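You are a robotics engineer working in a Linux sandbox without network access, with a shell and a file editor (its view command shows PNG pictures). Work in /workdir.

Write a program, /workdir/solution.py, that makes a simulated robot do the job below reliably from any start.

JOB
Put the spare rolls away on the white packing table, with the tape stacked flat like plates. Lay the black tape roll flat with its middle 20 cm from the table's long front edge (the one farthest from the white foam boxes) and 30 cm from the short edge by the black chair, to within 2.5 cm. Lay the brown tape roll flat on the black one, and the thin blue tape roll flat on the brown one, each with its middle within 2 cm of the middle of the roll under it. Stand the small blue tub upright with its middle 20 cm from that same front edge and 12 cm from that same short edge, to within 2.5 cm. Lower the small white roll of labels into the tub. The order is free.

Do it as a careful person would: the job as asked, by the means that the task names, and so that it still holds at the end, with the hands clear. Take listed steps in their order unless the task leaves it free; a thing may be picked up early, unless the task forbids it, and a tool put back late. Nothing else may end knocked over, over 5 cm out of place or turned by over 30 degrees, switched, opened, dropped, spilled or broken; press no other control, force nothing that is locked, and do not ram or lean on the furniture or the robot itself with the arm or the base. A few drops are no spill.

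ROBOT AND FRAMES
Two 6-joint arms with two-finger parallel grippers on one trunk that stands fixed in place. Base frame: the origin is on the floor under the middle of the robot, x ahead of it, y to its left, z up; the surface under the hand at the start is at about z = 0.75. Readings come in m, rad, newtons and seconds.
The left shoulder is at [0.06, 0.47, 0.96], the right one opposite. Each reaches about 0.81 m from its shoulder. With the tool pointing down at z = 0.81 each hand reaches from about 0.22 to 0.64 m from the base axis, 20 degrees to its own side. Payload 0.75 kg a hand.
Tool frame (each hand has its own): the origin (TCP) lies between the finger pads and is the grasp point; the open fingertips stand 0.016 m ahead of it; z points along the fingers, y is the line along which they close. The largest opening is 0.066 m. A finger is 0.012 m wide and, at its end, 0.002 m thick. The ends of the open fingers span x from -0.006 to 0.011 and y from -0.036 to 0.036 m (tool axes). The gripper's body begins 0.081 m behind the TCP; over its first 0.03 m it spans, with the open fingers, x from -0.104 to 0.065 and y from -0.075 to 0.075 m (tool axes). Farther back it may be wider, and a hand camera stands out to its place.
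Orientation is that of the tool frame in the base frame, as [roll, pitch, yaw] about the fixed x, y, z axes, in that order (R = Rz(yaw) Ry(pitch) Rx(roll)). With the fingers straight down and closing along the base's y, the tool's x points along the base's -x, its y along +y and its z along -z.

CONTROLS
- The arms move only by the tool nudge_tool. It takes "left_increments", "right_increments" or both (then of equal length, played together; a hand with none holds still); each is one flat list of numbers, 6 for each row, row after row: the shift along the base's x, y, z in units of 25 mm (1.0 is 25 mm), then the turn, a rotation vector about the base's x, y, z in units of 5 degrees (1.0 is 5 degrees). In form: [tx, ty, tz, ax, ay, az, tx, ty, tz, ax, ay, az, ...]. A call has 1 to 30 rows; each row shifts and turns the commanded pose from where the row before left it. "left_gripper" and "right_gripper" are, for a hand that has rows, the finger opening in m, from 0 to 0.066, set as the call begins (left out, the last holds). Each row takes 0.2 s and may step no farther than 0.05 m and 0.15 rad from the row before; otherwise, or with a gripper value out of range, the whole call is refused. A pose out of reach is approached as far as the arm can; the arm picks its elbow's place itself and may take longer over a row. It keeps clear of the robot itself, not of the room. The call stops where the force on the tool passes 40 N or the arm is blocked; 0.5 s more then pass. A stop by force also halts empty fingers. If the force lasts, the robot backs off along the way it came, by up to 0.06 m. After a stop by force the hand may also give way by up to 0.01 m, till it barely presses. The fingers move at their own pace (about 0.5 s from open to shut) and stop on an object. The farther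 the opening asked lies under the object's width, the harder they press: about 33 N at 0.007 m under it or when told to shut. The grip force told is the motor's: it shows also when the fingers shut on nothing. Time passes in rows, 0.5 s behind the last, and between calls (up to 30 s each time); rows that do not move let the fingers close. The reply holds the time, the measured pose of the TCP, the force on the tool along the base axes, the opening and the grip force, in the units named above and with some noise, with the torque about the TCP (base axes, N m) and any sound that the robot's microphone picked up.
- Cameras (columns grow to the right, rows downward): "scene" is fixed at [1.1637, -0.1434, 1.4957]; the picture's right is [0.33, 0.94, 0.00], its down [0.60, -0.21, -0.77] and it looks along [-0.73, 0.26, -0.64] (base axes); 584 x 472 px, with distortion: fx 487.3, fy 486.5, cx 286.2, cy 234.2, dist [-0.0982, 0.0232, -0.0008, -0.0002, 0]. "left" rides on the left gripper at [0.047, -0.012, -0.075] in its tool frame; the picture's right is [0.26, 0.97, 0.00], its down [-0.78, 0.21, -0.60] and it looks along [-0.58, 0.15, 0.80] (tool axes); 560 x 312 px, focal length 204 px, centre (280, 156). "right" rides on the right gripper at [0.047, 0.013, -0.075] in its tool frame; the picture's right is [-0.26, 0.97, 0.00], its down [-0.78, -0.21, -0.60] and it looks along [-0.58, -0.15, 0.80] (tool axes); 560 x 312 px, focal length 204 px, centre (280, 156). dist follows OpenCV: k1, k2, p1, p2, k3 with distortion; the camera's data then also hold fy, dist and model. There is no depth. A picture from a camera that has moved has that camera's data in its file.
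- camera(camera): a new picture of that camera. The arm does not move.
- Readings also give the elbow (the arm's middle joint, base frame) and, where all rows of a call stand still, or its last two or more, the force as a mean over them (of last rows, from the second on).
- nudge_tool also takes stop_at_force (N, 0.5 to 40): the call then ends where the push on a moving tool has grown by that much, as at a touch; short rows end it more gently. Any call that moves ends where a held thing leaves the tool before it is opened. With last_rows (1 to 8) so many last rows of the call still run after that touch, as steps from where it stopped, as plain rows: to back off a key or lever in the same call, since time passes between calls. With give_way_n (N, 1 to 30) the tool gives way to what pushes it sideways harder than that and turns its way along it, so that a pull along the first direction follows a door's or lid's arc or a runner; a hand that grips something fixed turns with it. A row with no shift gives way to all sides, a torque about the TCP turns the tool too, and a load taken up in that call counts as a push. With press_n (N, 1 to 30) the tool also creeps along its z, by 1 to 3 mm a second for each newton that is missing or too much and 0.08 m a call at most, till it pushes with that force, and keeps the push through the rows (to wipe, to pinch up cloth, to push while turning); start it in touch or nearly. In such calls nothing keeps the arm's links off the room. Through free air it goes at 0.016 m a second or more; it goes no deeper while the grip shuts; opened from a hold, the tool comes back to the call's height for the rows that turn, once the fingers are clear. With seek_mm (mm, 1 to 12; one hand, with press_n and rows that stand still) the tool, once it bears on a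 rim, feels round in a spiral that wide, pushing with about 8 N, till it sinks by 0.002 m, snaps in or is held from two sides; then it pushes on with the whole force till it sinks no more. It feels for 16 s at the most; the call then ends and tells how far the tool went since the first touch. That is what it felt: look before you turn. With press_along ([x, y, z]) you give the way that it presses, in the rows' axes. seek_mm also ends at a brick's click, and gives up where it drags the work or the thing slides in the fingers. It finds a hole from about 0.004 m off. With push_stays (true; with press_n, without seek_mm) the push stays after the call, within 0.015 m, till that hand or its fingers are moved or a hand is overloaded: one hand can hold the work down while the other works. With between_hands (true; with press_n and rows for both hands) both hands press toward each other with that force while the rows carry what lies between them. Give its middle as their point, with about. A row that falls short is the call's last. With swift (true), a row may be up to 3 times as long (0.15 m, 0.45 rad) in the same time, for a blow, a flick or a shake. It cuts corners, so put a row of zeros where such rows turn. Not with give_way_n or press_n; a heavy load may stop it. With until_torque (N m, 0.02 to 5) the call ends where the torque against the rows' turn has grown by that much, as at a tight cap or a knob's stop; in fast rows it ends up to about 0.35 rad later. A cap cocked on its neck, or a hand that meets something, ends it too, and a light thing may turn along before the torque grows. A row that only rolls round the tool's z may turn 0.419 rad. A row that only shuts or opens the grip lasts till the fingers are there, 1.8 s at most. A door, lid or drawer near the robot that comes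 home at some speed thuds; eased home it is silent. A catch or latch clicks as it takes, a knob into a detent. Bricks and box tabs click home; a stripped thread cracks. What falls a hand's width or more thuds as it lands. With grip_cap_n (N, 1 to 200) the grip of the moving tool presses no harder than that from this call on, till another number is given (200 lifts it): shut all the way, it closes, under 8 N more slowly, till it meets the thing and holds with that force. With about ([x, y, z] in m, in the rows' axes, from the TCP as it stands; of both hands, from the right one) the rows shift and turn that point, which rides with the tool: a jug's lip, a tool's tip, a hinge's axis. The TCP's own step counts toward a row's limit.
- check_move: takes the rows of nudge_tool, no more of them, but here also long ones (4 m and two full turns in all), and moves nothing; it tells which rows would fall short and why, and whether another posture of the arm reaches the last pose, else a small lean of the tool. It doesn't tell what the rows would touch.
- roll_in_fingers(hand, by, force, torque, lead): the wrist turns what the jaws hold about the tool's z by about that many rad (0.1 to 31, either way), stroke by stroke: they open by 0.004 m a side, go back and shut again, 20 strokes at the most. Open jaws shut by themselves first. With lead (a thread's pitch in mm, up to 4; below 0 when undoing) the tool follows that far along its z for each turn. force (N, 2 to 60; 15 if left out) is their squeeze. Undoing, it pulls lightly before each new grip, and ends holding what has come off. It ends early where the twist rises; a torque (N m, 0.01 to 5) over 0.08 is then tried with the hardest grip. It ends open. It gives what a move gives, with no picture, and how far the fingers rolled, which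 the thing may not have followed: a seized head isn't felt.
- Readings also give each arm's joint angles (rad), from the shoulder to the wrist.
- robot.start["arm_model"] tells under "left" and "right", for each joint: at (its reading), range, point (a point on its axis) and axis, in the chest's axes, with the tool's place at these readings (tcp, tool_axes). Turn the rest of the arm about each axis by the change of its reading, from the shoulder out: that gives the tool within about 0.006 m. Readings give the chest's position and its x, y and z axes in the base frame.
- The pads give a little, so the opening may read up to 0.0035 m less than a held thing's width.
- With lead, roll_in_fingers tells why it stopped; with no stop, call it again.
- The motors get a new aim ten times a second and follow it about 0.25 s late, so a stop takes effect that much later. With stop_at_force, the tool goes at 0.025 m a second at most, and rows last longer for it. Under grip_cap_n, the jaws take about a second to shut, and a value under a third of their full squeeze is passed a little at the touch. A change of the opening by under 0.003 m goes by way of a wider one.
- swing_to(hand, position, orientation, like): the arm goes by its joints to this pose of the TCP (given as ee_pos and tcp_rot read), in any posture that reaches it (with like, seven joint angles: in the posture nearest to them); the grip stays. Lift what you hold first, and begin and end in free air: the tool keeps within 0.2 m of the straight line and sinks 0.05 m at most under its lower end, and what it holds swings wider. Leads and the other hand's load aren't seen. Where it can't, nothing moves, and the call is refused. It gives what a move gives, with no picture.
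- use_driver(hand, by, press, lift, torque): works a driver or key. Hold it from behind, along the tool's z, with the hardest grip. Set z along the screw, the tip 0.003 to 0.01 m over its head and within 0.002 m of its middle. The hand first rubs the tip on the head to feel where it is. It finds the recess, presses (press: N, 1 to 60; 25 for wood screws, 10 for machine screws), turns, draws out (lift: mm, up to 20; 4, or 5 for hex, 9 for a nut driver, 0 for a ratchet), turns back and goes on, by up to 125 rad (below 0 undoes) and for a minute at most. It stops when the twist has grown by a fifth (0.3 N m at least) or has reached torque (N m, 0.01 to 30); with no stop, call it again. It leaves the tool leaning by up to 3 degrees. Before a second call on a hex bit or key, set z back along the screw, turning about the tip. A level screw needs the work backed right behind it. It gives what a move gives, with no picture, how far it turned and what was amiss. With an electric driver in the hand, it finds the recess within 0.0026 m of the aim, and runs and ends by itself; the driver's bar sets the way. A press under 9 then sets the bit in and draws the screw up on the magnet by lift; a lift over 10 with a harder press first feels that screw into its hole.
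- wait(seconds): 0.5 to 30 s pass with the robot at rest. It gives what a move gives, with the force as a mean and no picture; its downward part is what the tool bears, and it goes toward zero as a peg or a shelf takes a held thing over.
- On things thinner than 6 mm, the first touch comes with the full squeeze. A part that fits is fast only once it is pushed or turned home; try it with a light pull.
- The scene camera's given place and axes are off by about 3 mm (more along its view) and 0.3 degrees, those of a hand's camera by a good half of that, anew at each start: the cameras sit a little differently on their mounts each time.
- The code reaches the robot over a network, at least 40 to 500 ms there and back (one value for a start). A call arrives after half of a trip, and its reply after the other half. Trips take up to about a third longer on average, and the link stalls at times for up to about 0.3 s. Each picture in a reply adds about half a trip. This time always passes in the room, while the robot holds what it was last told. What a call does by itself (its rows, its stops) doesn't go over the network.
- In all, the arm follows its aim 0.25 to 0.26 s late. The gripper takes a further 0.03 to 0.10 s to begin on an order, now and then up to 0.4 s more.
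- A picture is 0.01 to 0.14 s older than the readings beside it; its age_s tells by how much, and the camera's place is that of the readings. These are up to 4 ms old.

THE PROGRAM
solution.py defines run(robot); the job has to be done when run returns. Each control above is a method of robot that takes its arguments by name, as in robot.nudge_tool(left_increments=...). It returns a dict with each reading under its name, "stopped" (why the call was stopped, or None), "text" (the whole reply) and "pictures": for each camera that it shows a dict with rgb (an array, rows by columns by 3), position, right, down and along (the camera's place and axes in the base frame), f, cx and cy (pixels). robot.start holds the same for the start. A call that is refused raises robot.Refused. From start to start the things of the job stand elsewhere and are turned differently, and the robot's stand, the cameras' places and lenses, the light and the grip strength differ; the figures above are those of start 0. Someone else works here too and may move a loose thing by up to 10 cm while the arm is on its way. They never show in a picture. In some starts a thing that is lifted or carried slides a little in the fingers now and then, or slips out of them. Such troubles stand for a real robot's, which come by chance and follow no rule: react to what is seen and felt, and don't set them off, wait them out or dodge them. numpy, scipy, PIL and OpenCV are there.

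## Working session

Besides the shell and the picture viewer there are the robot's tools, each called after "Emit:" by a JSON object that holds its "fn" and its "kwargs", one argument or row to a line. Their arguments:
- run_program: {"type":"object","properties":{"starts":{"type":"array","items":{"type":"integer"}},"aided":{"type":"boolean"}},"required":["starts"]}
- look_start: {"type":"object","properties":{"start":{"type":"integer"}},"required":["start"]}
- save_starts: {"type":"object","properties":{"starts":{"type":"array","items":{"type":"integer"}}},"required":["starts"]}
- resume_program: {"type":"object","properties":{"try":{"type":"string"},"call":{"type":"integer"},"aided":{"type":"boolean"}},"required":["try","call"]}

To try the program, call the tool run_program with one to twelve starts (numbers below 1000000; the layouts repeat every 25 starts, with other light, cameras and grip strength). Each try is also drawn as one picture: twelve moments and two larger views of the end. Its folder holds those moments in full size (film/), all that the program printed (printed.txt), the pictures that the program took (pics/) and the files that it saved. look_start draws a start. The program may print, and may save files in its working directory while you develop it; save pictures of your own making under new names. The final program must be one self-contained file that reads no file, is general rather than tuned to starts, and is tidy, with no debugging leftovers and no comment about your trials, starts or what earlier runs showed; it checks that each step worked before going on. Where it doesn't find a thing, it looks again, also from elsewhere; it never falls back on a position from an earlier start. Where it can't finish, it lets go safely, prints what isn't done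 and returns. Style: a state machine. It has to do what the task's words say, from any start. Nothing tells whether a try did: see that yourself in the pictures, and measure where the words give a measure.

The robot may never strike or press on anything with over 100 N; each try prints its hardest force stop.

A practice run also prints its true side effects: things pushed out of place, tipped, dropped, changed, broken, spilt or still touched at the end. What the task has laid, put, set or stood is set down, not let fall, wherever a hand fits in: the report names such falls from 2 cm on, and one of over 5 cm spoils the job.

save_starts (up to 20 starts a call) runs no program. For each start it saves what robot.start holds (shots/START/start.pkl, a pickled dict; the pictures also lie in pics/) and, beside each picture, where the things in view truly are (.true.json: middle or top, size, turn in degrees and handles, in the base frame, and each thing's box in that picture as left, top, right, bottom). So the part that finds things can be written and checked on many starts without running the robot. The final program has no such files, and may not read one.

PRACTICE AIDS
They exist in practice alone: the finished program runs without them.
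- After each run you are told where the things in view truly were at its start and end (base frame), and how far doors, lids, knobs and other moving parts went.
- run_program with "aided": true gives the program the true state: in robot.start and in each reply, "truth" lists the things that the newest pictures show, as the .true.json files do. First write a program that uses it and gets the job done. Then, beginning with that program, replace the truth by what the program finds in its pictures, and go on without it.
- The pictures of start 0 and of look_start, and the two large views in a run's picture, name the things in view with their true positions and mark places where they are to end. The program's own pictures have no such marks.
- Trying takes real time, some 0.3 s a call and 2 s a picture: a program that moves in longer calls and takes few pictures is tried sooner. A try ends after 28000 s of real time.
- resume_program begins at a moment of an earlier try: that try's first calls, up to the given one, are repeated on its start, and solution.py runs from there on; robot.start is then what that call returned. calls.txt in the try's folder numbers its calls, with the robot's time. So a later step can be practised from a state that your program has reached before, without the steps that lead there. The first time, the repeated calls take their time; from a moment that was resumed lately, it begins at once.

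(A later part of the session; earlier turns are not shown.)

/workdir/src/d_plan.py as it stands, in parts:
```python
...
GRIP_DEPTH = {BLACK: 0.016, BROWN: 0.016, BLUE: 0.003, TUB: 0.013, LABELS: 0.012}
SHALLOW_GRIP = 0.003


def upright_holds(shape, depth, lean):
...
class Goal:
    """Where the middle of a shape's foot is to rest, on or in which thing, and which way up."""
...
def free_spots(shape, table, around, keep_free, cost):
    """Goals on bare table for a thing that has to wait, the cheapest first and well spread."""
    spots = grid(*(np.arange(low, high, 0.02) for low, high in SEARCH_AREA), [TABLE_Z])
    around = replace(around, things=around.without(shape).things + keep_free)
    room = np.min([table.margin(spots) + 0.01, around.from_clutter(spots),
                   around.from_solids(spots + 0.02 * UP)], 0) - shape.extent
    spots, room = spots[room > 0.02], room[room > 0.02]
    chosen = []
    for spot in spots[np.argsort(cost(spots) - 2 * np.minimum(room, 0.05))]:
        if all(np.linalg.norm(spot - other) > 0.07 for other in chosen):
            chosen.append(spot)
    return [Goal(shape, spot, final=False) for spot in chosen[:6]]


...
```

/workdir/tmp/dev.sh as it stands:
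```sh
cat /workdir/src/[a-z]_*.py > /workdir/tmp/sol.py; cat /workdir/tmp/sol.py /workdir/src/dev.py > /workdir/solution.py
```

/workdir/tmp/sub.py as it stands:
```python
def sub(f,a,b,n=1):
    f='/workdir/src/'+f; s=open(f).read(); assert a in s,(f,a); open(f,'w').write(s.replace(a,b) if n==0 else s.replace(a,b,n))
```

```bash
cd /workdir; cat src/dev.py src/scen.py; cat tmp/t43.py; cat tmp/states.sh tmp/brief.sh tmp/sub.py; cat tmp/t28.py
```

```text
# ======================================================== development hooks
import pickle, time as _time, traceback, builtins
_LOG = open('log.txt', 'w')
def print(*a):
    builtins.print(*a, file=_LOG, flush=True)
    if str(a[0]).startswith(('Not done', 'Traceback')): builtins.print(*a)
np.set_printoptions(suppress=True, linewidth=200, precision=1)
_NAMES = {'duct tape': BLACK, 'packing tape roll': BROWN, 'masking tape': BLUE, 'blue tub': TUB, 'label roll': LABELS}
_D = dict(t=0.0, truth={}, n=0, pics=0, log=[], shots=[])
class _Robot:
    def __init__(s, robot):
        s.r = robot; s.Refused = robot.Refused; s.start = robot.start; s.note(robot.start)
    def note(s, r):
        _D['t'] = r.get('time_s', _D['t'])
        for t in r.get('truth', []) or []:
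            if t['name'] in _NAMES: _D['truth'][_NAMES[t['name']]] = t
    def nudge_tool(s, **k):
        r = s.r.nudge_tool(**k); s.note(r); _D['n'] += 1; _D['last'] = r
        if r['stopped']: print('   STOPPED call', _D['n'], r['stopped'])
        for line in r['text'].splitlines():
            if 'sound' in line.lower() or 'heard' in line.lower(): print('   SOUND call', _D['n'], line)
        return r
    def wait(s, **k):
        r = s.r.wait(**k); s.note(r); _D['n'] += 1
        return r
    def camera(s, **k):
        r = s.r.camera(**k); s.note(r); _D['n'] += 1
        j = _D['job']; T = lambda t: (t.shape.name, t.centre, t.axes, t.quality, t.shown)
        shot = dict(r['pictures'][k['camera']]); shot['rgb'] = cv2.imencode('.png', np.asarray(shot['rgb'], np.uint8))[1]
        m = j.move
        _D['shots'].append(dict(n=_D['n'], t=_D['t'], cam=k['camera'], shot=shot, state=_D['state'], truth={a.name: b for a, b in _D['truth'].items()}, now=[t['name'] for t in r.get('truth', []) or []],
            things=[T(t) for t in j.things.values()], held=j.held and j.held.name, table=j.table and (j.table.corner, j.table.yaw),
            arms={a.side: (a.errors.copy(), a.joints.copy(), a.reading.copy(), a.gap, len(a.sightings)) for a in j.arms},
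            move=m and (m.arm.side, T(m.thing), m.hold.copy(), m.goal.foot.copy(), m.yaw)))
        return r
def _err(t):
    tr = _D['truth'].get(t.shape)
    return f"{t.shape.colour} q{t.quality:.2f} s{t.shown:.2f} l{np.degrees(t.lean):.0f} " + (str((t.centre - tr['centre']) * 1000) + f" tl{tr['tilt']}" if tr else str(t.centre * 1000))
def _wrap(cls, name, after):
    f = getattr(cls, name)
    def g(self, *a, **k):
        r = f(self, *a, **k); after(self, r, *a, **k); return r
    g.__name__ = name
    setattr(cls, name, g)
def _draw(pic, things, tag):
    im = np.clip(pic.tone[:, :, ::-1] * 190, 0, 255).astype(np.uint8)
    im[pic.hidden > 0] = im[pic.hidden > 0] // 4 * 3 + np.array([0, 0, 50], np.uint8)
    for t in things:
        if t is None: continue
        for u in pic.project(edge_table(pic, t)[1]): cv2.circle(im, tuple(int(v) for v in np.clip(u + .5, -99, 9999)), 1, (0, 255, 0), -1)
    cv2.imwrite(f"d{_D['n']:03d}_{tag}.jpg", im)
_wrap(Arm, 'go', lambda s, r, *p, **k: print(f"     go#{_D['n']} miss", s.miss(p[-1]) * 1000, 'F', np.array(_D['last'][s.side + '_force']), f'gap {s.gap*1000:.1f}', '' if k.get('free', True) else 'contact?'))
_wrap(Arm, 'calibrate', lambda s, r, pic, pairs: print('     calib', [f"{a.shape.colour} {a.quality:.2f} {np.linalg.norm(a.centre-b.centre)*1000:.0f}" for a, b in pairs], np.degrees(s.errors[:6]), s.errors[6:] * 1000))
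def _loc(s, r, pic, known):
    print(f"     locate#{_D['n']}", _err(r) if r else None, (r.centre - known.centre) * 1000 if r else ''); _draw(pic, [r or known], 'loc')
_wrap(Job, 'locate', _loc)
_fcu = fit_close_up
def fit_close_up(pic, *a):
    r = _fcu(pic, *a); _D['qs'] = (_D['qs'] if _D.get('fit', [0])[0] is pic else []) + [r.quality]; _D['fit'] = (pic, r); return r
def _hold(s, r):
    pic, fit = _D['fit']; fit = replace(s.in_hand(), quality=max(_D['qs'][-6:] if len(_D['qs']) else [0]), shown=fit.shown); print(f"     hold#{_D['n']}", bool(r), np.round(_D['qs'], 2).tolist(), _err(fit), np.linalg.inv(s.move.hold)[:3, 3] * 1000, np.degrees(np.linalg.inv(s.move.hold)[:2, 2]), f'gap {s.move.arm.gap*1000:.1f}'); _draw(pic, [fit], 'hold')
_wrap(Job, 'check_hold', _hold)
_ft = find_things
def find_things(pic, table, shapes, last):
    r = _ft(pic, table, shapes, last)
    print(f"     find#{_D['n']}", ' | '.join(_err(r[s]) if s in r else s.colour + ' MISSING' for s in shapes), [s.colour for s in changes(last, r)]); _draw(pic, r.values(), 'find')
    return r
_drive = Arm.drive
def drive(s, path, free=True):
    b = (s.joints.copy(), s.heading.copy(), s.sag.copy(), s.solve(s.aim))
    r = _drive(s, path, free)
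    _D['log'].append((s.side, free, r, *b, np.array(path), s.joints.copy(), s.heading.copy(), s.solve(s.aim), s.gap))
    return r
Arm.drive = drive
def run(robot):
    job = _D['job'] = Job(_Robot(robot)); state = job.survey
    try:
        while state:
            t0 = _time.process_time(); name = _D['state'] = state.__name__
            print(f"{_D['t']:.0f}s #{_D['n']} {name}")
            state = state()
            if name == 'choose' and job.move:
                m = job.move; print('   ', m.thing.shape.name, m.arm.side, 'final' if m.goal.final else 'ASIDE', f'cost {m.cost:.2f} tilt {np.degrees(np.arccos(-m.grasp[2,2])):.0f}', m.thing.centre * 1000, m.goal.foot * 1000)
    except Exception:
        print(traceback.format_exc())
    pickle.dump(_D['log'], open('joints.pkl', 'wb'))
    pickle.dump(dict(shots=_D['shots'], start={k: v for k, v in robot.start.items() if k != 'pictures'}), open('shots.pkl', 'wb'))

# ======================================================== development scenarios (the robot itself upsets things)
_LAY = {(0.32, 0.118): 0, (0.27, 0.158): 1, (0.301, 0.14): 2, (0.325, 0.25): 3, (0.276, 0.186): 4, (0.317, 0.122): 5, (0.311, 0.3): 6, (0.287, 0.176): 7, (0.249, 0.19): 8, (0.264, 0.3): 9, (0.269, 0.224): 10, (0.253, 0.23): 11, (0.318, 0.274): 12, (0.269, 0.309): 13, (0.283, 0.24): 14, (0.309, 0.232): 15, (0.315, 0.119): 16, (0.382, 0.184): 17, (0.34, 0.184): 18, (0.279, 0.118): 19, (0.267, 0.15): 20, (0.291, 0.279): 21, (0.325, 0.2): 22, (0.318, 0.2): 23, (0.271, 0.25): 24}
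_SC = {0: ('drop', LABELS, 0.0), 6: ('drop', BROWN, 0.085), 7: ('drop', BLUE, 0.09), 8: ('drop', LABELS, 0.06),
       9: ('shift', BROWN, 0), 10: ('shift', BLUE, 0), 11: ('tip', LABELS, 0.9), 12: ('tip', LABELS, -0.9), 13: ('drop', LABELS, 0.055), 4: ('drop', LABELS, 0.045), 1: ('drop', BROWN, 0.06)}
def _sc():
    if 'sc' not in _D:
        c = _D['truth'][BLACK]['centre']; _D['sc'] = _SC.get(_LAY[c[0], c[1]]); print('SCENARIO', _D['sc'] and (_D['sc'][0], _D['sc'][1].name, *_D['sc'][2:]))
    return _D['sc']
_lower = Job.lower
def lower(s):
    sc = _sc(); m = s.move; a = m.arm
    if sc and sc[0] == 'drop' and s.held is sc[1]:
        _D['sc'] = None
        way = unit((m.thing.centre - m.goal.foot) * [1, 1, 0])
        if s.held is LABELS: way = m.goal.under.axes[:, 1] * np.sign(m.goal.under.axes[:, 1] @ way)
        a.settle(shifted(a.pose, way * sc[2] + (0.03 if s.held is TUB else 0.008) * UP)); a.grip(WIDE_OPEN); a.grip(WIDE_OPEN)
        return s.lost
    return _lower(s)
Job.lower = lower
_align = Job.align
def align(s):
    sc = _sc()
    if sc and sc[0] == 'shift' and s.held is sc[1]:
        _D['sc'] = None; s.table.corner = s.table.corner - _OFF; return s.carry
    return _align(s)
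Job.align = align
_OFF = np.array([0.06, -0.03, 0])
_find_table = find_table
def find_table(*a):
    t = _find_table(*a); sc = _sc()
    if sc and sc[0] == 'shift': t.corner = t.corner + _OFF
    return t
_carry = Job.carry
def carry(s):
    sc = _sc(); a = s.move.arm
    if sc and sc[0] == 'tip' and s.held is sc[1]:
        _D['sc'] = None; p = a.pose
        a.go(frame(turn(sc[2] * p[:3, 0]) @ p[:3, :3], p[:3, 3] + 0.02 * UP)); a.grip(WIDE_OPEN); a.grip(WIDE_OPEN); a.go(backed_off(a.pose, 0.05))
        return s.lost
    return _carry(s)
Job.carry = carry
# plan coverage for a lying label dropped near the tub / on the way; play the plans out ideally
from rec import *
import sys,time
rng=np.random.default_rng(int(sys.argv[2])); seen=set(); res=[]
for r,job in shots(sys.argv[1],lambda r:r['cam']=='scene' and r['state']=='survey' and len(r['things'])==5 and r['table']):
    if r['run'] in seen or not job.is_placed(S.TUB) or not job.is_placed(S.BROWN) or job.is_placed(S.LABELS): continue
    seen.add(r['run']); p=job.scene_picture(); job.clutter=S.find_clutter(p,job.table,job.things.values())
    base=dict(job.things); tub=base[S.TUB]; home=base[S.LABELS].centre
    for k in range(3):
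        while True:
            c=tub.centre+(home-tub.centre)*rng.uniform(0,1)**2+rng.normal(0,.05,3); c[2]=.777
            t=S.Thing(S.LABELS,c,S.yaw_matrix(rng.uniform(0,6.3))@S.turn([0,np.pi/2,0]),.8,1.)
            if job.table.margin(c)>.05 and all(t.gap_to(o)>0.001 for s,o in base.items() if s is not S.LABELS): break
        job.things={**base,S.LABELS:t}; job.tries.clear(); log=[]; t0=time.time()
        for i in range(10):
            m=next(filter(None,job.possible_moves()),None)
            if not m: break
            sh=m.thing.shape; job.tries[sh]+=1; job.things[sh]=replace(m.goal.thing(m.yaw),quality=.9,shown=1.)
            log.append(f"{sh.colour}{'' if m.goal.final else '~' if job.things[sh].is_tipped else '^'}:{m.cost:.1f}")
        if not job.is_placed(S.LABELS):
            job.things={**base,S.LABELS:t}; ar=job.surroundings().without(S.LABELS)
            pk=[min([9e9]+list(S.pick_costs(a,t,ar)[2])) for a in job.arms]
            sp=job.waiting_spots(S.LABELS,[t.centre]); 
            log.append(f"| at {(c[:2]*1000).round()} head {np.degrees(np.arctan2(t.axes[1,2],t.axes[0,2])):.0f} picks {np.minimum(pk,99)} spots {[tuple((g.foot[:2]*100).round().astype(int).tolist()) for g in sp]}")
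            if min(pk)<99:
              for g in sp:
                o=[]
                for a in job.arms:
                    ly=replace(g,posture=t.axes,best_yaw=a.crosswise(g.foot)-np.arctan2(t.axes[1,2],t.axes[0,2])); m=job.plan(t,ly); o.append('-' if not m else '1' if not job.plan(ly.thing(m.yaw),g) else '2')
                log.append(''.join(o))
        ok=job.is_placed(S.LABELS); res.append(ok)
        print(r['run'],((c-tub.centre)*1000)[:2].round(),'gaps',[round(t.gap_to(base[s])*1000) for s in (S.TUB,S.BLACK)],'OK' if ok else 'FAIL',*log,'%.0fs'%(time.time()-t0),flush=True)
print(np.mean(res))
for d in "$@"; do echo "== $d: $(grep -E '^[0-9]+s #|^    [a-z]|STOPPED|Not done|Traceback' $d/log.txt | sed -E 's/^[0-9]+s #[0-9]+ //; s/^    (black|brown|blue tape|blue tub|roll of labels).* (left|right) (final|ASIDE) cost ([0-9.]+) tilt ([0-9]+).*/[\1 \2 \3 \4 t\5]/; s/^ +STOPPED call ([0-9]+).*\): (.{20}).*/STOP#\1(\2)/' | tr '\n' ' ' | sed -e 's/survey choose //g; s/approach descend grip lift carry align lower check_rest release withdraw/OK/g')"; done
grep -v -e '^     go' -e '^     calib' $1/log.txt | grep -v -E '^[0-9]+s #[0-9]+ (choose|descend|grip|lift|withdraw|release|check_rest|lower|align|approach)$' | sed -e 's/ tl0//g; s/ l0//g' | cut -c1-200
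def sub(f,a,b,n=1):
    f='/workdir/src/'+f; s=open(f).read(); assert a in s,(f,a); open(f,'w').write(s.replace(a,b) if n==0 else s.replace(a,b,n))
from rec import *
import json
rows=[]
for f in sorted(glob.glob('/workdir/runs/0[01][089]_start*/shots.pkl')):
    D=pickle.load(open(f,'rb')); r=D['shots'][-1]; st=D['start']['truth']
    s=[t for t in st if 'strip' in t['name']]
    if not s: print(f,'no strip',[t['name'] for t in st]); continue
    top=np.array(s[0].get('top') or s[0]['centre']); cor=top[:2]+[-.135,-.607]
    tr={k:np.array(v['centre']) for k,v in r['truth'].items()}
    th={t[0]:t[1] for t in r['things']}
    err=np.median([th[k][:2]-tr[k][:2] for k in th],0)
    b=tr[S.BLACK.name][:2]-cor-[.2,.3]; t=tr[S.TUB.name][:2]-cor-[.2,.12]
    tb=S.Table(*r['table']); g=tb.spot(.2,.3)[:2]-err-cor-[.2,.3]; g2=tb.spot(.2,.12)[:2]-err-cor-[.2,.12]
    rows.append(np.r_[g,g2,b,t,(tr[S.BROWN.name]-tr[S.BLACK.name])[:2],(tr[S.BLUE.name]-tr[S.BROWN.name])[:2]]*1000); print(f[14:26],rows[-1].round(0))
print(np.mean(rows,0),np.std(rows,0))
```

```bash
cd /workdir/tmp; cat > e8.py <<'EOF'
from sub import sub
sub('d_plan.py','''    return [Goal(shape, spot, final=False) for spot in chosen[:6]]''','''    return [Goal(shape, spot, final=False) for spot in chosen[:MOST_SPOTS]]''')
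sub('d_plan.py','''SHALLOW_GRIP = 0.003
''','''SHALLOW_GRIP = 0.003
MOST_SPOTS = 16     # that are weighed for a thing that has to wait
''')
EOF
python e8.py; sh dev.sh; (timeout 550 python t43.py '009_*' 1 > o43a.txt 2>&1 &) ; timeout 550 python t43.py '02[2]_*' 2 > o43b.txt 2>&1; sleep 20; cut -c1-210 o43a.txt o43b.txt
```

```text
009_start108 [-96. 188.] gaps [102, 1] OK paper~:1.6 paper^:4.0 paper:0.9 blue:0.3 6s
009_start108 [-85.  94.] gaps [16, 21] OK paper~:1.8 paper^:4.0 paper:0.9 blue:0.3 5s
009_start108 [-121.   56.] gaps [27, 85] OK paper~:2.2 paper^:3.5 paper:0.8 blue:0.3 5s
009_start110 [-137.   25.] gaps [49, 99] OK paper^:7.0 paper:0.0 blue:0.1 1s
009_start110 [-91. 119.] gaps [45, 18] FAIL blue:0.1 | at [292.  35.] head -68 picks [99. 99.] spots [(27, 2), (25, 10), (25, -6), (27, 18), (33, 22), (25, -14), (49, 2), (27, 26), (43, 22), (53, -4), (37, 28),
009_start110 [-68. -38.] gaps [7, 122] OK paper^:6.3 paper:0.5 blue:0.1 1s
009_start111 [-109.   95.] gaps [38, 43] OK paper~:1.5 paper^:3.6 paper:0.2 blue:0.1 6s
009_start111 [-93. 108.] gaps [50, 27] OK paper~:2.1 paper^:4.0 paper:0.4 blue:0.1 6s
009_start111 [-108.   84.] gaps [32, 67] OK paper~:1.7 paper^:3.7 paper:0.2 blue:0.1 5s
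009_start112 [-126.   29.] gaps [28, 92] OK paper~:1.6 paper^:3.2 paper:1.2 blue:0.2 5s
009_start112 [-101.  104.] gaps [70, 38] OK paper~:2.7 paper^:2.5 paper:0.8 blue:0.2 5s
009_start112 [132.  62.] gaps [53, 74] OK paper^:5.1 paper:0.6 blue:0.2 1s
009_start113 [-127.   76.] gaps [60, 62] OK paper~:1.8 paper^:2.8 paper:0.9 blue:0.0 6s
009_start113 [-129.  157.] gaps [125, 34] OK paper^:5.8 paper:1.5 blue:0.0 1s
009_start113 [-91. 105.] gaps [77, 19] OK paper~:1.6 paper^:2.8 paper:0.9 blue:0.0 5s
009_start114 [113.  38.] gaps [29, 99] OK paper~:4.1 paper^:5.8 paper:0.2 blue:0.1 2s
009_start114 [-132.  107.] gaps [63, 57] OK paper^:7.6 paper:0.6 blue:0.1 1s
009_start114 [-106.   99.] gaps [57, 32] OK paper~:2.0 paper^:3.7 paper:0.7 blue:0.1 5s
009_start115 [-79. 113.] gaps [31, 8] OK paper~:3.0 paper^:3.6 paper:0.7 blue:0.1 4s
009_start115 [-127.  176.] gaps [118, 37] OK paper^:7.1 paper:0.2 blue:0.1 1s
009_start115 [-127.  267.] gaps [185, 65] OK paper~:1.9 paper^:3.7 paper:0.7 blue:0.1 5s
0.9523809523809523
022_start127 [-135.  107.] gaps [72, 64] OK paper~:2.5 paper^:3.0 paper:0.5 blue:0.2 6s
022_start127 [-114.  139.] gaps [72, 24] OK paper~:1.5 paper^:2.6 paper:1.7 blue:0.2 6s
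022_start127 [-62.  96.] gaps [21, 5] OK paper~:4.7 paper^:3.4 paper:0.1 blue:0.2 5s
022_start128 [-134.  175.] gaps [114, 50] OK paper^:6.4 paper:1.0 blue:0.0 1s
022_start128 [-139.  117.] gaps [75, 52] OK paper~:1.7 paper^:3.8 paper:0.8 blue:0.0 5s
022_start128 [-23.  93.] gaps [4, 4] FAIL blue:0.0 | at [359.  -3.] head 153 picks [99. 99.] spots [(29, 0), (49, 0), (25, -6), (25, 6), (53, -6), (27, 14), (25, -14), (55, 4), (31, 20), (51, -14), (39, 22), (5
022_start147 [-118.   65.] gaps [42, 63] OK paper~:3.5 paper^:3.8 paper:1.6 blue:0.2 5s
022_start147 [-118.   75.] gaps [46, 56] OK paper~:2.6 paper^:3.8 paper:1.6 blue:0.2 5s
022_start147 [-133.   32.] gaps [29, 95] OK paper~:2.9 paper^:4.0 paper:1.6 blue:0.2 5s
022_start17 [-44.  90.] gaps [9, 12] OK paper^:3.6 paper:0.4 blue:0.3 1s
022_start17 [-109.   53.] gaps [31, 67] OK paper~:4.3 paper^:2.3 paper:1.3 blue:0.3 4s
022_start17 [-101.   49.] gaps [5, 74] OK paper^:3.0 paper:0.4 blue:0.3 1s
022_start189 [-99. 122.] gaps [65, 14] OK paper~:1.5 paper^:3.4 paper:1.4 blue:0.1 5s
022_start189 [-84. 135.] gaps [54, 1] FAIL blue:0.1 | at [301.  74.] head -78 picks [99. 99.] spots [(27, 4), (25, 12), (27, 20), (25, -4), (33, 24), (49, 4), (27, 28), (25, -12), (41, 26), (53, -2), (33, 32), 
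022_start189 [-122.  208.] gaps [133, 35] OK paper^:5.5 paper:0.0 blue:0.1 1s
022_start70 [-62.  90.] gaps [16, 9] FAIL blue:0.3 | at [320. -97.] head 18 picks [99. 99.] spots [(27, -10), (25, -2), (25, -18), (49, -10), (27, 6), (29, -26), (33, 12), (53, -16), (53, -4), (51, -24), (57, -
022_start70 [-137.   41.] gaps [48, 102] OK paper~:5.0 paper^:2.3 paper:0.1 blue:0.3 4s
022_start70 [-112.  110.] gaps [48, 51] OK paper~:2.8 paper^:2.4 paper:0.4 blue:0.3 5s
0.8333333333333334
```

```bash
cd /workdir; sh tmp/dev.sh; cat src/scen.py >> solution.py
```

```text
(no output)
```

Emit:
{"fn": "run_program", "kwargs": {
  "starts": [204,208,213,211],
  "aided": true
}}

```text
start 204: the program ran to its end; ended at 379 s after 201 calls; force stops 0; side effects: none; picture: runs/024_start204/film.png
truly, at the start (base frame, m): duct tape middle [0.276, 0.186, 0.774], turned -85.0 degrees; front packing table strip top [0.315, 0.347, 0.75], turned -90.0 degrees; packing tape roll middle [0.24, -0.11, 0.774], turned -7.0 degrees; masking tape middle [0.585, 0.131, 0.762], turned -73.0 degrees; blue tub middle [0.556, -0.095, 0.794], turned -90.0 degrees; label roll middle [0.246, 0.055, 0.787], turned 152.0 degrees; marker pen middle [0.286, 0.5, 0.759], turned -90.0 degrees
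truly, at the end (base frame, m): duct tape middle [0.391, 0.038, 0.774], turned -89.0 degrees; front packing table strip top [0.315, 0.347, 0.75], turned -90.0 degrees; packing tape roll middle [0.394, 0.037, 0.822], turned -34.0 degrees; masking tape middle [0.397, 0.035, 0.858], turned -92.0 degrees; blue tub middle [0.39, -0.14, 0.794], turned -51.0 degrees; label roll middle [0.588, -0.155, 0.777], turned 40.0 degrees; kitchen scale tare button middle [0.155, -1.014, 0.839], slid to -0.0 (shut 0.0, open 0.002); marker pen middle [0.286, 0.5, 0.759], turned -90.0 degrees; crossed-out label middle [-0.009, -1.02, 0.821], turned -90.0 degrees; shipping label middle [-0.063, -1.02, 0.821], turned -90.0 degrees; label backing sheet middle [-0.09, -1.02, 0.82], turned -90.0 degrees; shipping label middle [-0.117, -1.02, 0.821], turned -90.0 degrees; left grey cupboard door middle [0.073, -0.927, 0.65], turned to 0.0 degrees (shut 0.0, open 108.0)
truly, parts that move: left grey cupboard door turns from 0 (shut) to 108 (open) degrees: 0 at the start, 0 to 0 on the way, 0 at the end; kitchen scale tare button slides from 0 (shut) to 2 (open) mm: -0 at the start, -0 to -0 on the way, -0 at the end
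Not done: the roll of labels is not in its place.

start 208: the program ran to its end; ended at 355 s after 243 calls; force stops 0; side effects: none; picture: runs/024_start208/film.png
truly, at the start (base frame, m): duct tape middle [0.249, 0.19, 0.774], turned -179.0 degrees; front packing table strip top [0.315, 0.347, 0.75], turned -90.0 degrees; packing tape roll middle [0.246, -0.105, 0.774], turned -155.0 degrees; masking tape middle [0.573, 0.116, 0.762], turned -76.0 degrees; blue tub middle [0.623, -0.065, 0.794], turned -90.0 degrees; label roll middle [0.241, 0.08, 0.787], turned -2.0 degrees; blue tray top [0.623, -0.065, 0.754], turned -90.0 degrees
truly, at the end (base frame, m): duct tape middle [0.388, 0.039, 0.774], turned -172.0 degrees; front packing table strip top [0.315, 0.347, 0.75], turned -90.0 degrees; packing tape roll middle [0.388, 0.037, 0.822], turned -143.0 degrees; masking tape middle [0.389, 0.034, 0.858], turned -96.0 degrees; blue tub middle [0.391, -0.141, 0.794], turned -32.0 degrees; label roll middle [0.393, -0.138, 0.791], turned 173.0 degrees; blue tray top [0.391, -0.141, 0.754], turned -32.0 degrees; kitchen scale tare button middle [0.155, -1.014, 0.839], slid to -0.0 (shut 0.0, open 0.002); marker pen middle [0.287, 0.5, 0.759], turned -90.0 degrees; crossed-out label middle [-0.009, -1.02, 0.821], turned -90.0 degrees; shipping label middle [-0.063, -1.02, 0.821], turned -90.0 degrees; label backing sheet middle [-0.09, -1.02, 0.82], turned -90.0 degrees; shipping label middle [-0.117, -1.02, 0.821], turned -90.0 degrees; left grey cupboard door middle [0.073, -0.927, 0.65], turned to 0.0 degrees (shut 0.0, open 108.0)
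truly, parts that move: left grey cupboard door turns from 0 (shut) to 108 (open) degrees: 0 at the start, 0 to 0 on the way, 0 at the end; kitchen scale tare button slides from 0 (shut) to 2 (open) mm: -0 at the start, -0 to -0 on the way, -0 at the end

start 213: the program ran to its end; ended at 518 s after 308 calls; force stops 1, the hardest at 55 N; side effects: none; picture: runs/024_start213/film.png
truly, at the start (base frame, m): duct tape middle [0.269, 0.309, 0.774], turned -174.0 degrees; front packing table strip top [0.315, 0.447, 0.75], turned -90.0 degrees; packing tape roll middle [0.251, -0.02, 0.774], turned 160.0 degrees; masking tape middle [0.522, 0.229, 0.762], turned 15.0 degrees; blue tub middle [0.55, 0.059, 0.794], turned -90.0 degrees; label roll middle [0.265, 0.132, 0.787], turned -140.0 degrees; blue tray top [0.55, 0.059, 0.754], turned -90.0 degrees; marker pen middle [0.311, 0.6, 0.759], turned -90.0 degrees
truly, at the end (base frame, m): duct tape middle [0.387, 0.139, 0.774], turned -179.0 degrees; front packing table strip top [0.315, 0.447, 0.75], turned -90.0 degrees; packing tape roll middle [0.39, 0.138, 0.822], turned 177.0 degrees; masking tape middle [0.391, 0.136, 0.858], turned 3.0 degrees; blue tub middle [0.388, -0.048, 0.794], turned -140.0 degrees; label roll middle [0.386, -0.054, 0.791], turned -174.0 degrees; kitchen scale tare button middle [0.155, -0.914, 0.839], slid to -0.0 (shut 0.0, open 0.002); crossed-out label middle [-0.009, -0.92, 0.821], turned -90.0 degrees; shipping label middle [-0.063, -0.92, 0.821], turned -90.0 degrees; label backing sheet middle [-0.09, -0.92, 0.82], turned -90.0 degrees; marker pen middle [0.311, 0.6, 0.759], turned -90.0 degrees; kitchen scale middle [0.21, -1.0, 0.829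], turned 180.0 degrees; left grey cupboard door middle [0.073, -0.827, 0.65], turned to 0.0 degrees (shut 0.0, open 108.0); shipping label middle [-0.171, -0.92, 0.821], turned -90.0 degrees
truly, parts that move: left grey cupboard door turns from 0 (shut) to 108 (open) degrees: 0 at the start, 0 to 0 on the way, 0 at the end; kitchen scale tare button slides from 0 (shut) to 2 (open) mm: -0 at the start, -0 to -0 on the way, -0 at the end

start 211: the program ran to its end; ended at 312 s after 200 calls; force stops 0; side effects: none; picture: runs/024_start211/film.png
truly, at the start (base frame, m): duct tape middle [0.253, 0.23, 0.774], turned 10.0 degrees; front packing table strip top [0.315, 0.397, 0.75], turned -90.0 degrees; packing tape roll middle [0.27, -0.065, 0.774], turned -90.0 degrees; masking tape middle [0.567, 0.176, 0.762], turned -110.0 degrees; blue tub middle [0.611, -0.096, 0.794], turned -90.0 degrees; label roll middle [0.271, 0.103, 0.787], turned 79.0 degrees
truly, at the end (base frame, m): duct tape middle [0.392, 0.096, 0.774], turned 17.0 degrees; front packing table strip top [0.315, 0.397, 0.75], turned -90.0 degrees; packing tape roll middle [0.393, 0.094, 0.822], turned -68.0 degrees; masking tape middle [0.391, 0.093, 0.858], turned -125.0 degrees; blue tub middle [0.392, -0.087, 0.794], turned -40.0 degrees; label roll middle [0.394, -0.084, 0.791], turned 31.0 degrees; kitchen scale tare button middle [0.155, -0.964, 0.839], slid to -0.0 (shut 0.0, open 0.002); crossed-out label middle [-0.009, -0.97, 0.821], turned -90.0 degrees; shipping label middle [-0.063, -0.97, 0.821], turned -90.0 degrees; marker pen middle [0.3, 0.535, 0.759], turned -90.0 degrees; label backing sheet middle [-0.09, -0.97, 0.82], turned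 -90.0 degrees; shipping label middle [-0.117, -0.97, 0.821], turned -90.0 degrees; left grey cupboard door middle [0.073, -0.877, 0.65], turned to 0.0 degrees (shut 0.0, open 108.0); kitchen scale middle [0.21, -1.05, 0.829], turned 180.0 degrees; shipping label middle [-0.171, -0.97, 0.821], turned -90.0 degrees
truly, parts that move: left grey cupboard door turns from 0 (shut) to 108 (open) degrees: 0 at the start, 0 to 0 on the way, 0 at the end; kitchen scale tare button slides from 0 (shut) to 2 (open) mm: -0 at the start, -0 to -0 on the way, -0 at the end
```

```bash
cd /workdir; sh tmp/states.sh runs/024_*; sh tmp/brief.sh runs/024_start204 | tail -50
```

```text
== runs/024_start204: [black left final 0.00 t0] OK [brown right final 0.49 t10] approach descend withdraw [brown right final 0.47 t10] OK [blue tub right final 0.59 t11] OK [roll of labels right final 0.78 t10] approach descend grip lift carry align lower lost withdraw [roll of labels right ASIDE 3.52 t15] OK survey search choose [blue tape left final 0.34 t20] OK survey search choose choose finish Not done: the roll of labels is not in its place. 
== runs/024_start208: [black left final 0.02 t0] OK [brown left final 0.32 t10] OK [blue tub right final 2.51 t30] OK [roll of labels right final 1.06 t10] approach descend grip lift carry align lower lost withdraw [roll of labels right ASIDE 4.57 t15] OK [roll of labels right ASIDE 5.71 t33] OK [roll of labels right final 0.14 t10] OK [blue tape left final 0.32 t20] OK choose finish 
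== runs/024_start211: [black left final 0.07 t0] OK [brown left final 0.08 t10] OK [blue tub right final 0.96 t20] OK [blue tub right final 0.02 t4] OK [roll of labels right final 0.85 t20] approach descend grip lift carry lost withdraw [roll of labels right final 0.06 t0] OK [blue tape left final 0.13 t10] OK choose finish 
== runs/024_start213: [black left final 0.09 t10] approach descend withdraw [black left final 0.12 t0] approach descend grip lift carry STOP#32(the held thing left ) lost withdraw [black left final 0.07 t0] OK [brown left final 0.00 t0] OK [blue tub left final 0.54 t20] OK [roll of labels left final 1.00 t20] approach descend grip lift carry align lower lost withdraw [roll of labels right ASIDE 7.12 t33] approach descend grip lift carry put_back release withdraw [roll of labels left ASIDE 1.83 t18] approach descend grip lift carry align lower check_rest release STOP#200(the force on the too) withdraw [roll of labels left ASIDE 2.74 t42] approach descend grip lift STOP#217(the held thing left ) lost withdraw [roll of labels left ASIDE 2.86 t42] OK [roll of labels left final 0.91 t20] OK [blue tape left final 0.06 t0] OK choose finish 
     locate#87 navy q0.89 s0.42 [-1.3 -0.8 -1.3] [-1.8  2.1 -1.3]
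     locate#90 navy q0.88 s0.38 l1 [-2.1 -0.4 -1.3] [-2.6  2.5 -1.3]
     hold#93 True [0.85] navy q0.85 s0.29 l2 [-2.3  0.3 -1.3] tl1 [ 6.8 60.3 35.4] [-10.1   4.5] gap 2.4
163s #93 carry
     hold#95 True [0.82] navy q0.82 s0.33 l1 [ 0.7 -3.1 -2.4] tl1 [ 5.1 59.7 36.8] [-9.5  5.3] gap 2.4
     find#96  []
176s #102 survey
     find#106 black q0.83 s0.23 [-0.3 -3.1 -0. ] | brown q0.89 s1.00 [ 0.2 -3.2 -0. ] | blue q0.90 s1.00 [-0.4 -3.6  0.5] | navy q0.95 s1.00 [ 0.9 -3.7 -0. ] | paper q0.95 s1.00 [ 0.2 -4.  -0. ] []
    roll of labels right final cost 0.78 tilt 10 [246.2  51.  787. ] [ 390.9 -143.7  754. ]
     find#111  []
     locate#112 paper q0.92 s1.00 [ 0.4 -4.2 -0.9] [ 0.2 -0.2 -0.9]
     locate#115 paper q0.95 s1.00 [ 0.5 -3.9 -0.5] [ 0.2  0.1 -0.5]
     locate#118 paper q0.95 s0.90 [ 0.3 -4.1 -0.3] [ 0.  -0.1 -0.3]
     hold#121 True [0.93] paper q0.93 s0.79 [ 0.3 -4.4 -0.4] [ 5.4  0.5 24.4] [-10.2   0.2] gap 53.1
209s #121 carry
     hold#123 True [0.84] paper q0.84 s0.78 l1 [-2.2 -3.8  1.4] tl2 [ 7.   0.1 24.2] [-10.7   0.1] gap 53.1
     find#124  []
224s #128 lost
225s #129 survey
     find#133 black q0.84 s0.23 [-0.3 -3.1 -0. ] | brown q0.89 s1.00 [ 0.2 -3.2 -0. ] | blue q0.90 s1.00 [-0.4 -3.6  0.5] | navy q0.95 s1.00 [ 1.2 -3.7 -0. ] | paper q0.65 s1.00 l90 [ 0.4 -3.1 -0. ] t
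    roll of labels right ASIDE cost 3.52 tilt 15 [461.4 -86.1 777. ] [ 590. -160.  750.]
     find#137  []
     locate#138 paper q0.77 s0.66 l90 [-0.2 -3.  -0.4] tl90 [-0.7  0.1 -0.4]
     locate#140 paper q0.58 s1.00 l90 [ 1.6 -0.6 -3.5] tl90 [ 1.1  2.5 -3.5]
     locate#143 paper q0.40 s0.93 l90 [ 6.3  3.5 -4.3] tl90 [ 5.9  6.6 -4.3]
     hold#146 True [0.46, 0.49, 0.49, 0.61] paper q0.61 s0.85 l90 [ 3.   0.7 -3.3] tl90 [-5.6  0.3 -0.5] [-57.3  -0.9] gap 49.9
262s #146 carry
     hold#148 True [0.28, 0.34, 0.25, 0.26] paper q0.34 s0.82 l89 [ 3.7 -4.9 -2.2] tl89 [-5.6  0.3 -0.5] [-57.3  -0.9] gap 49.9
     find#149  []
278s #156 survey
     find#160 black q0.84 s0.23 [-0.3 -3.1 -0. ] | brown q0.89 s1.00 [ 0.2 -3.2 -0. ] | blue q0.90 s1.00 [-0.4 -3.6  0.5] | navy q0.95 s1.00 [ 0.9 -3.7 -0. ] | paper q0.50 s1.00 l90 [ 0.9 -1.6 -0. ] t
     find#161 black q0.86 s0.23 [-0.3 -3.1 -0. ] | brown q0.89 s1.00 [ 0.2 -3.2 -0. ] | blue q0.90 s1.00 [-0.4 -3.6  0.5] | navy q0.94 s1.00 [ 0.9 -3.7 -0. ] | paper q0.52 s1.00 l90 [ 1.  -1.5 -0. ] t
288s #161 search
     find#165 paper q0.56 s1.00 l90 [ 221.5 -121.4    0. ] tl90 ['paper']
    blue tape roll left final cost 0.34 tilt 20 [584.6 127.4 762.5] [394.2  33.8 846. ]
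     find#171  []
     locate#172 blue q0.89 s0.69 [-0.4 -3.6  0.2] [ 0.   0.  -0.3]
     locate#174 blue q0.89 s0.56 [-0.8 -3.6  0.4] [-0.3  0.  -0.1]
     locate#177 blue q0.88 s0.43 [-0.6 -3.6  0.6] [-0.2  0.   0.1]
     hold#180 True [0.94] blue q0.94 s0.31 l1 [-0.5 -3.4 -0.3] tl1 [  5.3 -45.4   9.8] [-20.1  -0.4] gap 15.9
336s #180 carry
     hold#182 True [0.94] blue q0.94 s0.31 l1 [-1.4 -4.2 -0.4] tl1 [  4.9 -45.5  10. ] [-20.   -0.4] gap 15.9
     find#183  []
351s #190 survey
     find#194 black q0.81 s0.23 [-0.3 -3.1 -0. ] | brown q0.86 s0.21 [ 0.1 -3.4 -0. ] | blue q0.97 s1.00 [-0.2 -3.2  0.5] | navy q0.95 s1.00 [ 1.1 -3.7 -0. ] | paper q0.56 s0.00 l90 [ 221.5 -121.4    
     find#195 black q0.78 s0.23 [-0.3 -3.1 -0. ] | brown q0.89 s0.20 [ 0.1 -3.4 -0. ] | blue q0.97 s1.00 [-0.2 -3.2  0.5] | navy q0.95 s1.00 [ 1.  -3.7 -0. ] | paper q0.56 s0.00 l90 [ 221.5 -121.4    
361s #195 search
     find#199 paper q0.56 s1.00 l90 [ 218.2 -117.9    0. ] tl90 ['paper']
379s #201 finish
Not done: the roll of labels is not in its place.
```

View /workdir/runs/024_start204/film.png

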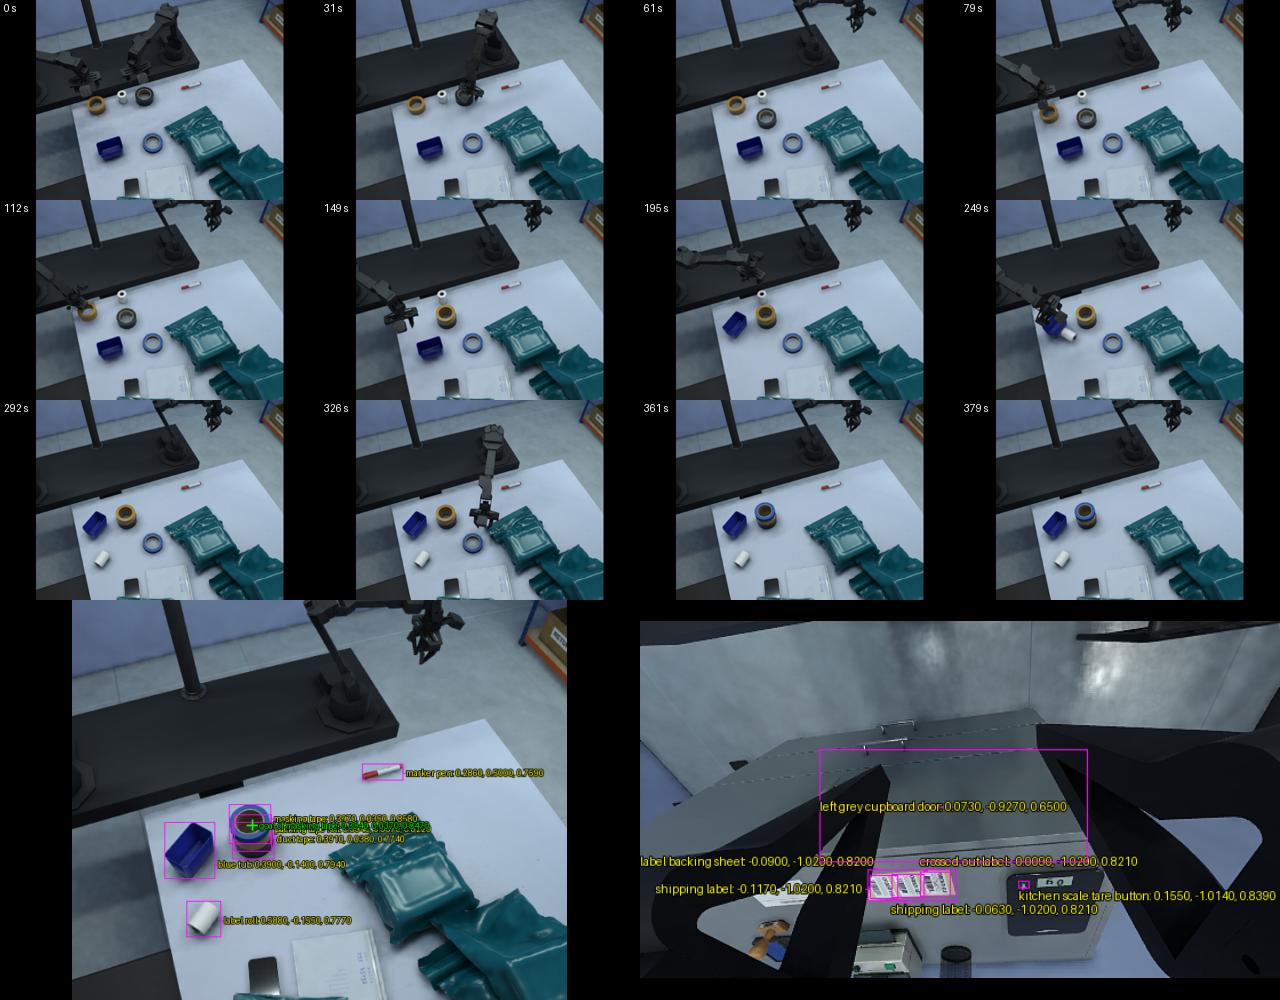

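```bash
cd /workdir/runs/024_start204; ls d16* d19*; python - <<'EOF'
import cv2, numpy as np
a=cv2.imread('d161_find.jpg'); b=cv2.imread('d165_find.jpg')
a=cv2.resize(a[330:420,90:210],None,fx=5,fy=5,interpolation=cv2.INTER_CUBIC)
b=cv2.resize(b,None,fx=450/312,fy=450/312)
cv2.imwrite('/workdir/tmp/m.png',np.hstack([a,b[:450]]))
EOF
cat /workdir/tmp/rec.py; cat /workdir/tmp/t34.py
```

```text
d160_find.jpg
d161_find.jpg
d165_find.jpg
d194_find.jpg
d195_find.jpg
d199_find.jpg
import pickle,glob,cv2,numpy as np,types
import sol as S
from dataclasses import replace
np.set_printoptions(suppress=True,linewidth=200,precision=1)
SH={s.name:s for s in S.SHAPES}
def T(t): return S.Thing(SH[t[0]],t[1],t[2],t[3],t[4])
class R:
    def __init__(s,start): s.start=start
    def camera(s,camera):
        sh=dict(s.rec['shot']); sh['rgb']=cv2.imdecode(sh['rgb'],1); return {'pictures':{camera:sh}}
def shots(pat,pred=lambda r:True):
    for f in sorted(glob.glob('/workdir/runs/'+pat+'/shots.pkl')):
        D=pickle.load(open(f,'rb')); rb=R(D['start']); run=f.split('/')[-2]
        for r in D['shots']:
            r['run']=run
            if not pred(r): continue
            rb.rec=r; job=S.Job(rb)
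            for a in job.arms:
                a.errors,a.joints,a.reading,a.gap,n=r['arms'][a.side]; a.nsight=n
            job.things={SH[t[0]]:T(t) for t in r['things']}
            job.held=SH.get(r['held'])
            if r['table']: job.table=S.Table(*r['table'])
            if r['move']:
                side,t,hold,foot,yaw=r['move']; t=T(t)
                job.move=S.Move(job.arms[side=='right'],t,S.Goal(t.shape,foot),hold,hold,yaw,0)
            yield r,job
def draw(pic,things,txt=''):
    im=np.clip(pic.tone[:,:,::-1]*190,0,255).astype(np.uint8)
    im[pic.hidden>0]=im[pic.hidden>0]//4*3+np.array([0,0,50],np.uint8)
    for t in things:
        if t is None: continue
        for u in pic.project(S.edge_table(pic,t)[1]): cv2.circle(im,tuple(int(v) for v in np.clip(u+.5,-99,9999)),1,(0,255,0),-1)
    cv2.putText(im,txt,(4,im.shape[0]-8),0,.6,(0,255,255),2); return im
def gray(m): return cv2.cvtColor(np.clip(m*255,0,255).astype('uint8'),cv2.COLOR_GRAY2BGR)
def mont(ims,cols,scale=1,f='/workdir/tmp/m.png'):
    h=max(i.shape[0] for i in ims);w=max(i.shape[1] for i in ims)
    ims=[cv2.copyMakeBorder(i,0,h-i.shape[0],0,w-i.shape[1],0) for i in ims]
    ims+=[ims[0]*0]*(-len(ims)%cols)
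    m=np.vstack([np.hstack(ims[i:i+cols]) for i in range(0,len(ims),cols)])
    cv2.imwrite(f,cv2.resize(m,None,fx=scale,fy=scale,interpolation=cv2.INTER_AREA))
from rec import *
import time
ims=[]
for pat,ns in (('013_start208',(120,)),('013_start204',(116,120,130,139)),('013_start213',(136,))):
  for r,job in shots(pat,lambda r:r['n'] in ns):
    t0=time.time(); p=job.scene_picture(); F=S.find_things(p,job.table,S.SHAPES,job.things)
    print(pat,r['n'],' | '.join(f"{s.colour} q{F[s].quality:.2f} s{F[s].shown:.2f} l{np.degrees(F[s].lean):.0f} {(F[s].centre-r['truth'][s.name]['centre'])*1000}" if s in F else s.colour+' MISSING' for s in S.SHAPES[3:]),'%.1fs'%(time.time()-t0), r['truth']['roll of labels'])
    c=np.array(r['truth']['roll of labels']['centre']); u,v=p.project(c).astype(int)
    cr=lambda im: cv2.resize(cv2.copyMakeBorder(im,60,60,60,60,0)[v:v+120,u:u+120],None,fx=2.5,fy=2.5,interpolation=cv2.INTER_CUBIC)
    ims+=[cr(draw(p,[F.get(S.LABELS)])),cr(gray(p.masks[S.COLOURS.index('paper')]))]
mont(ims,4)
```

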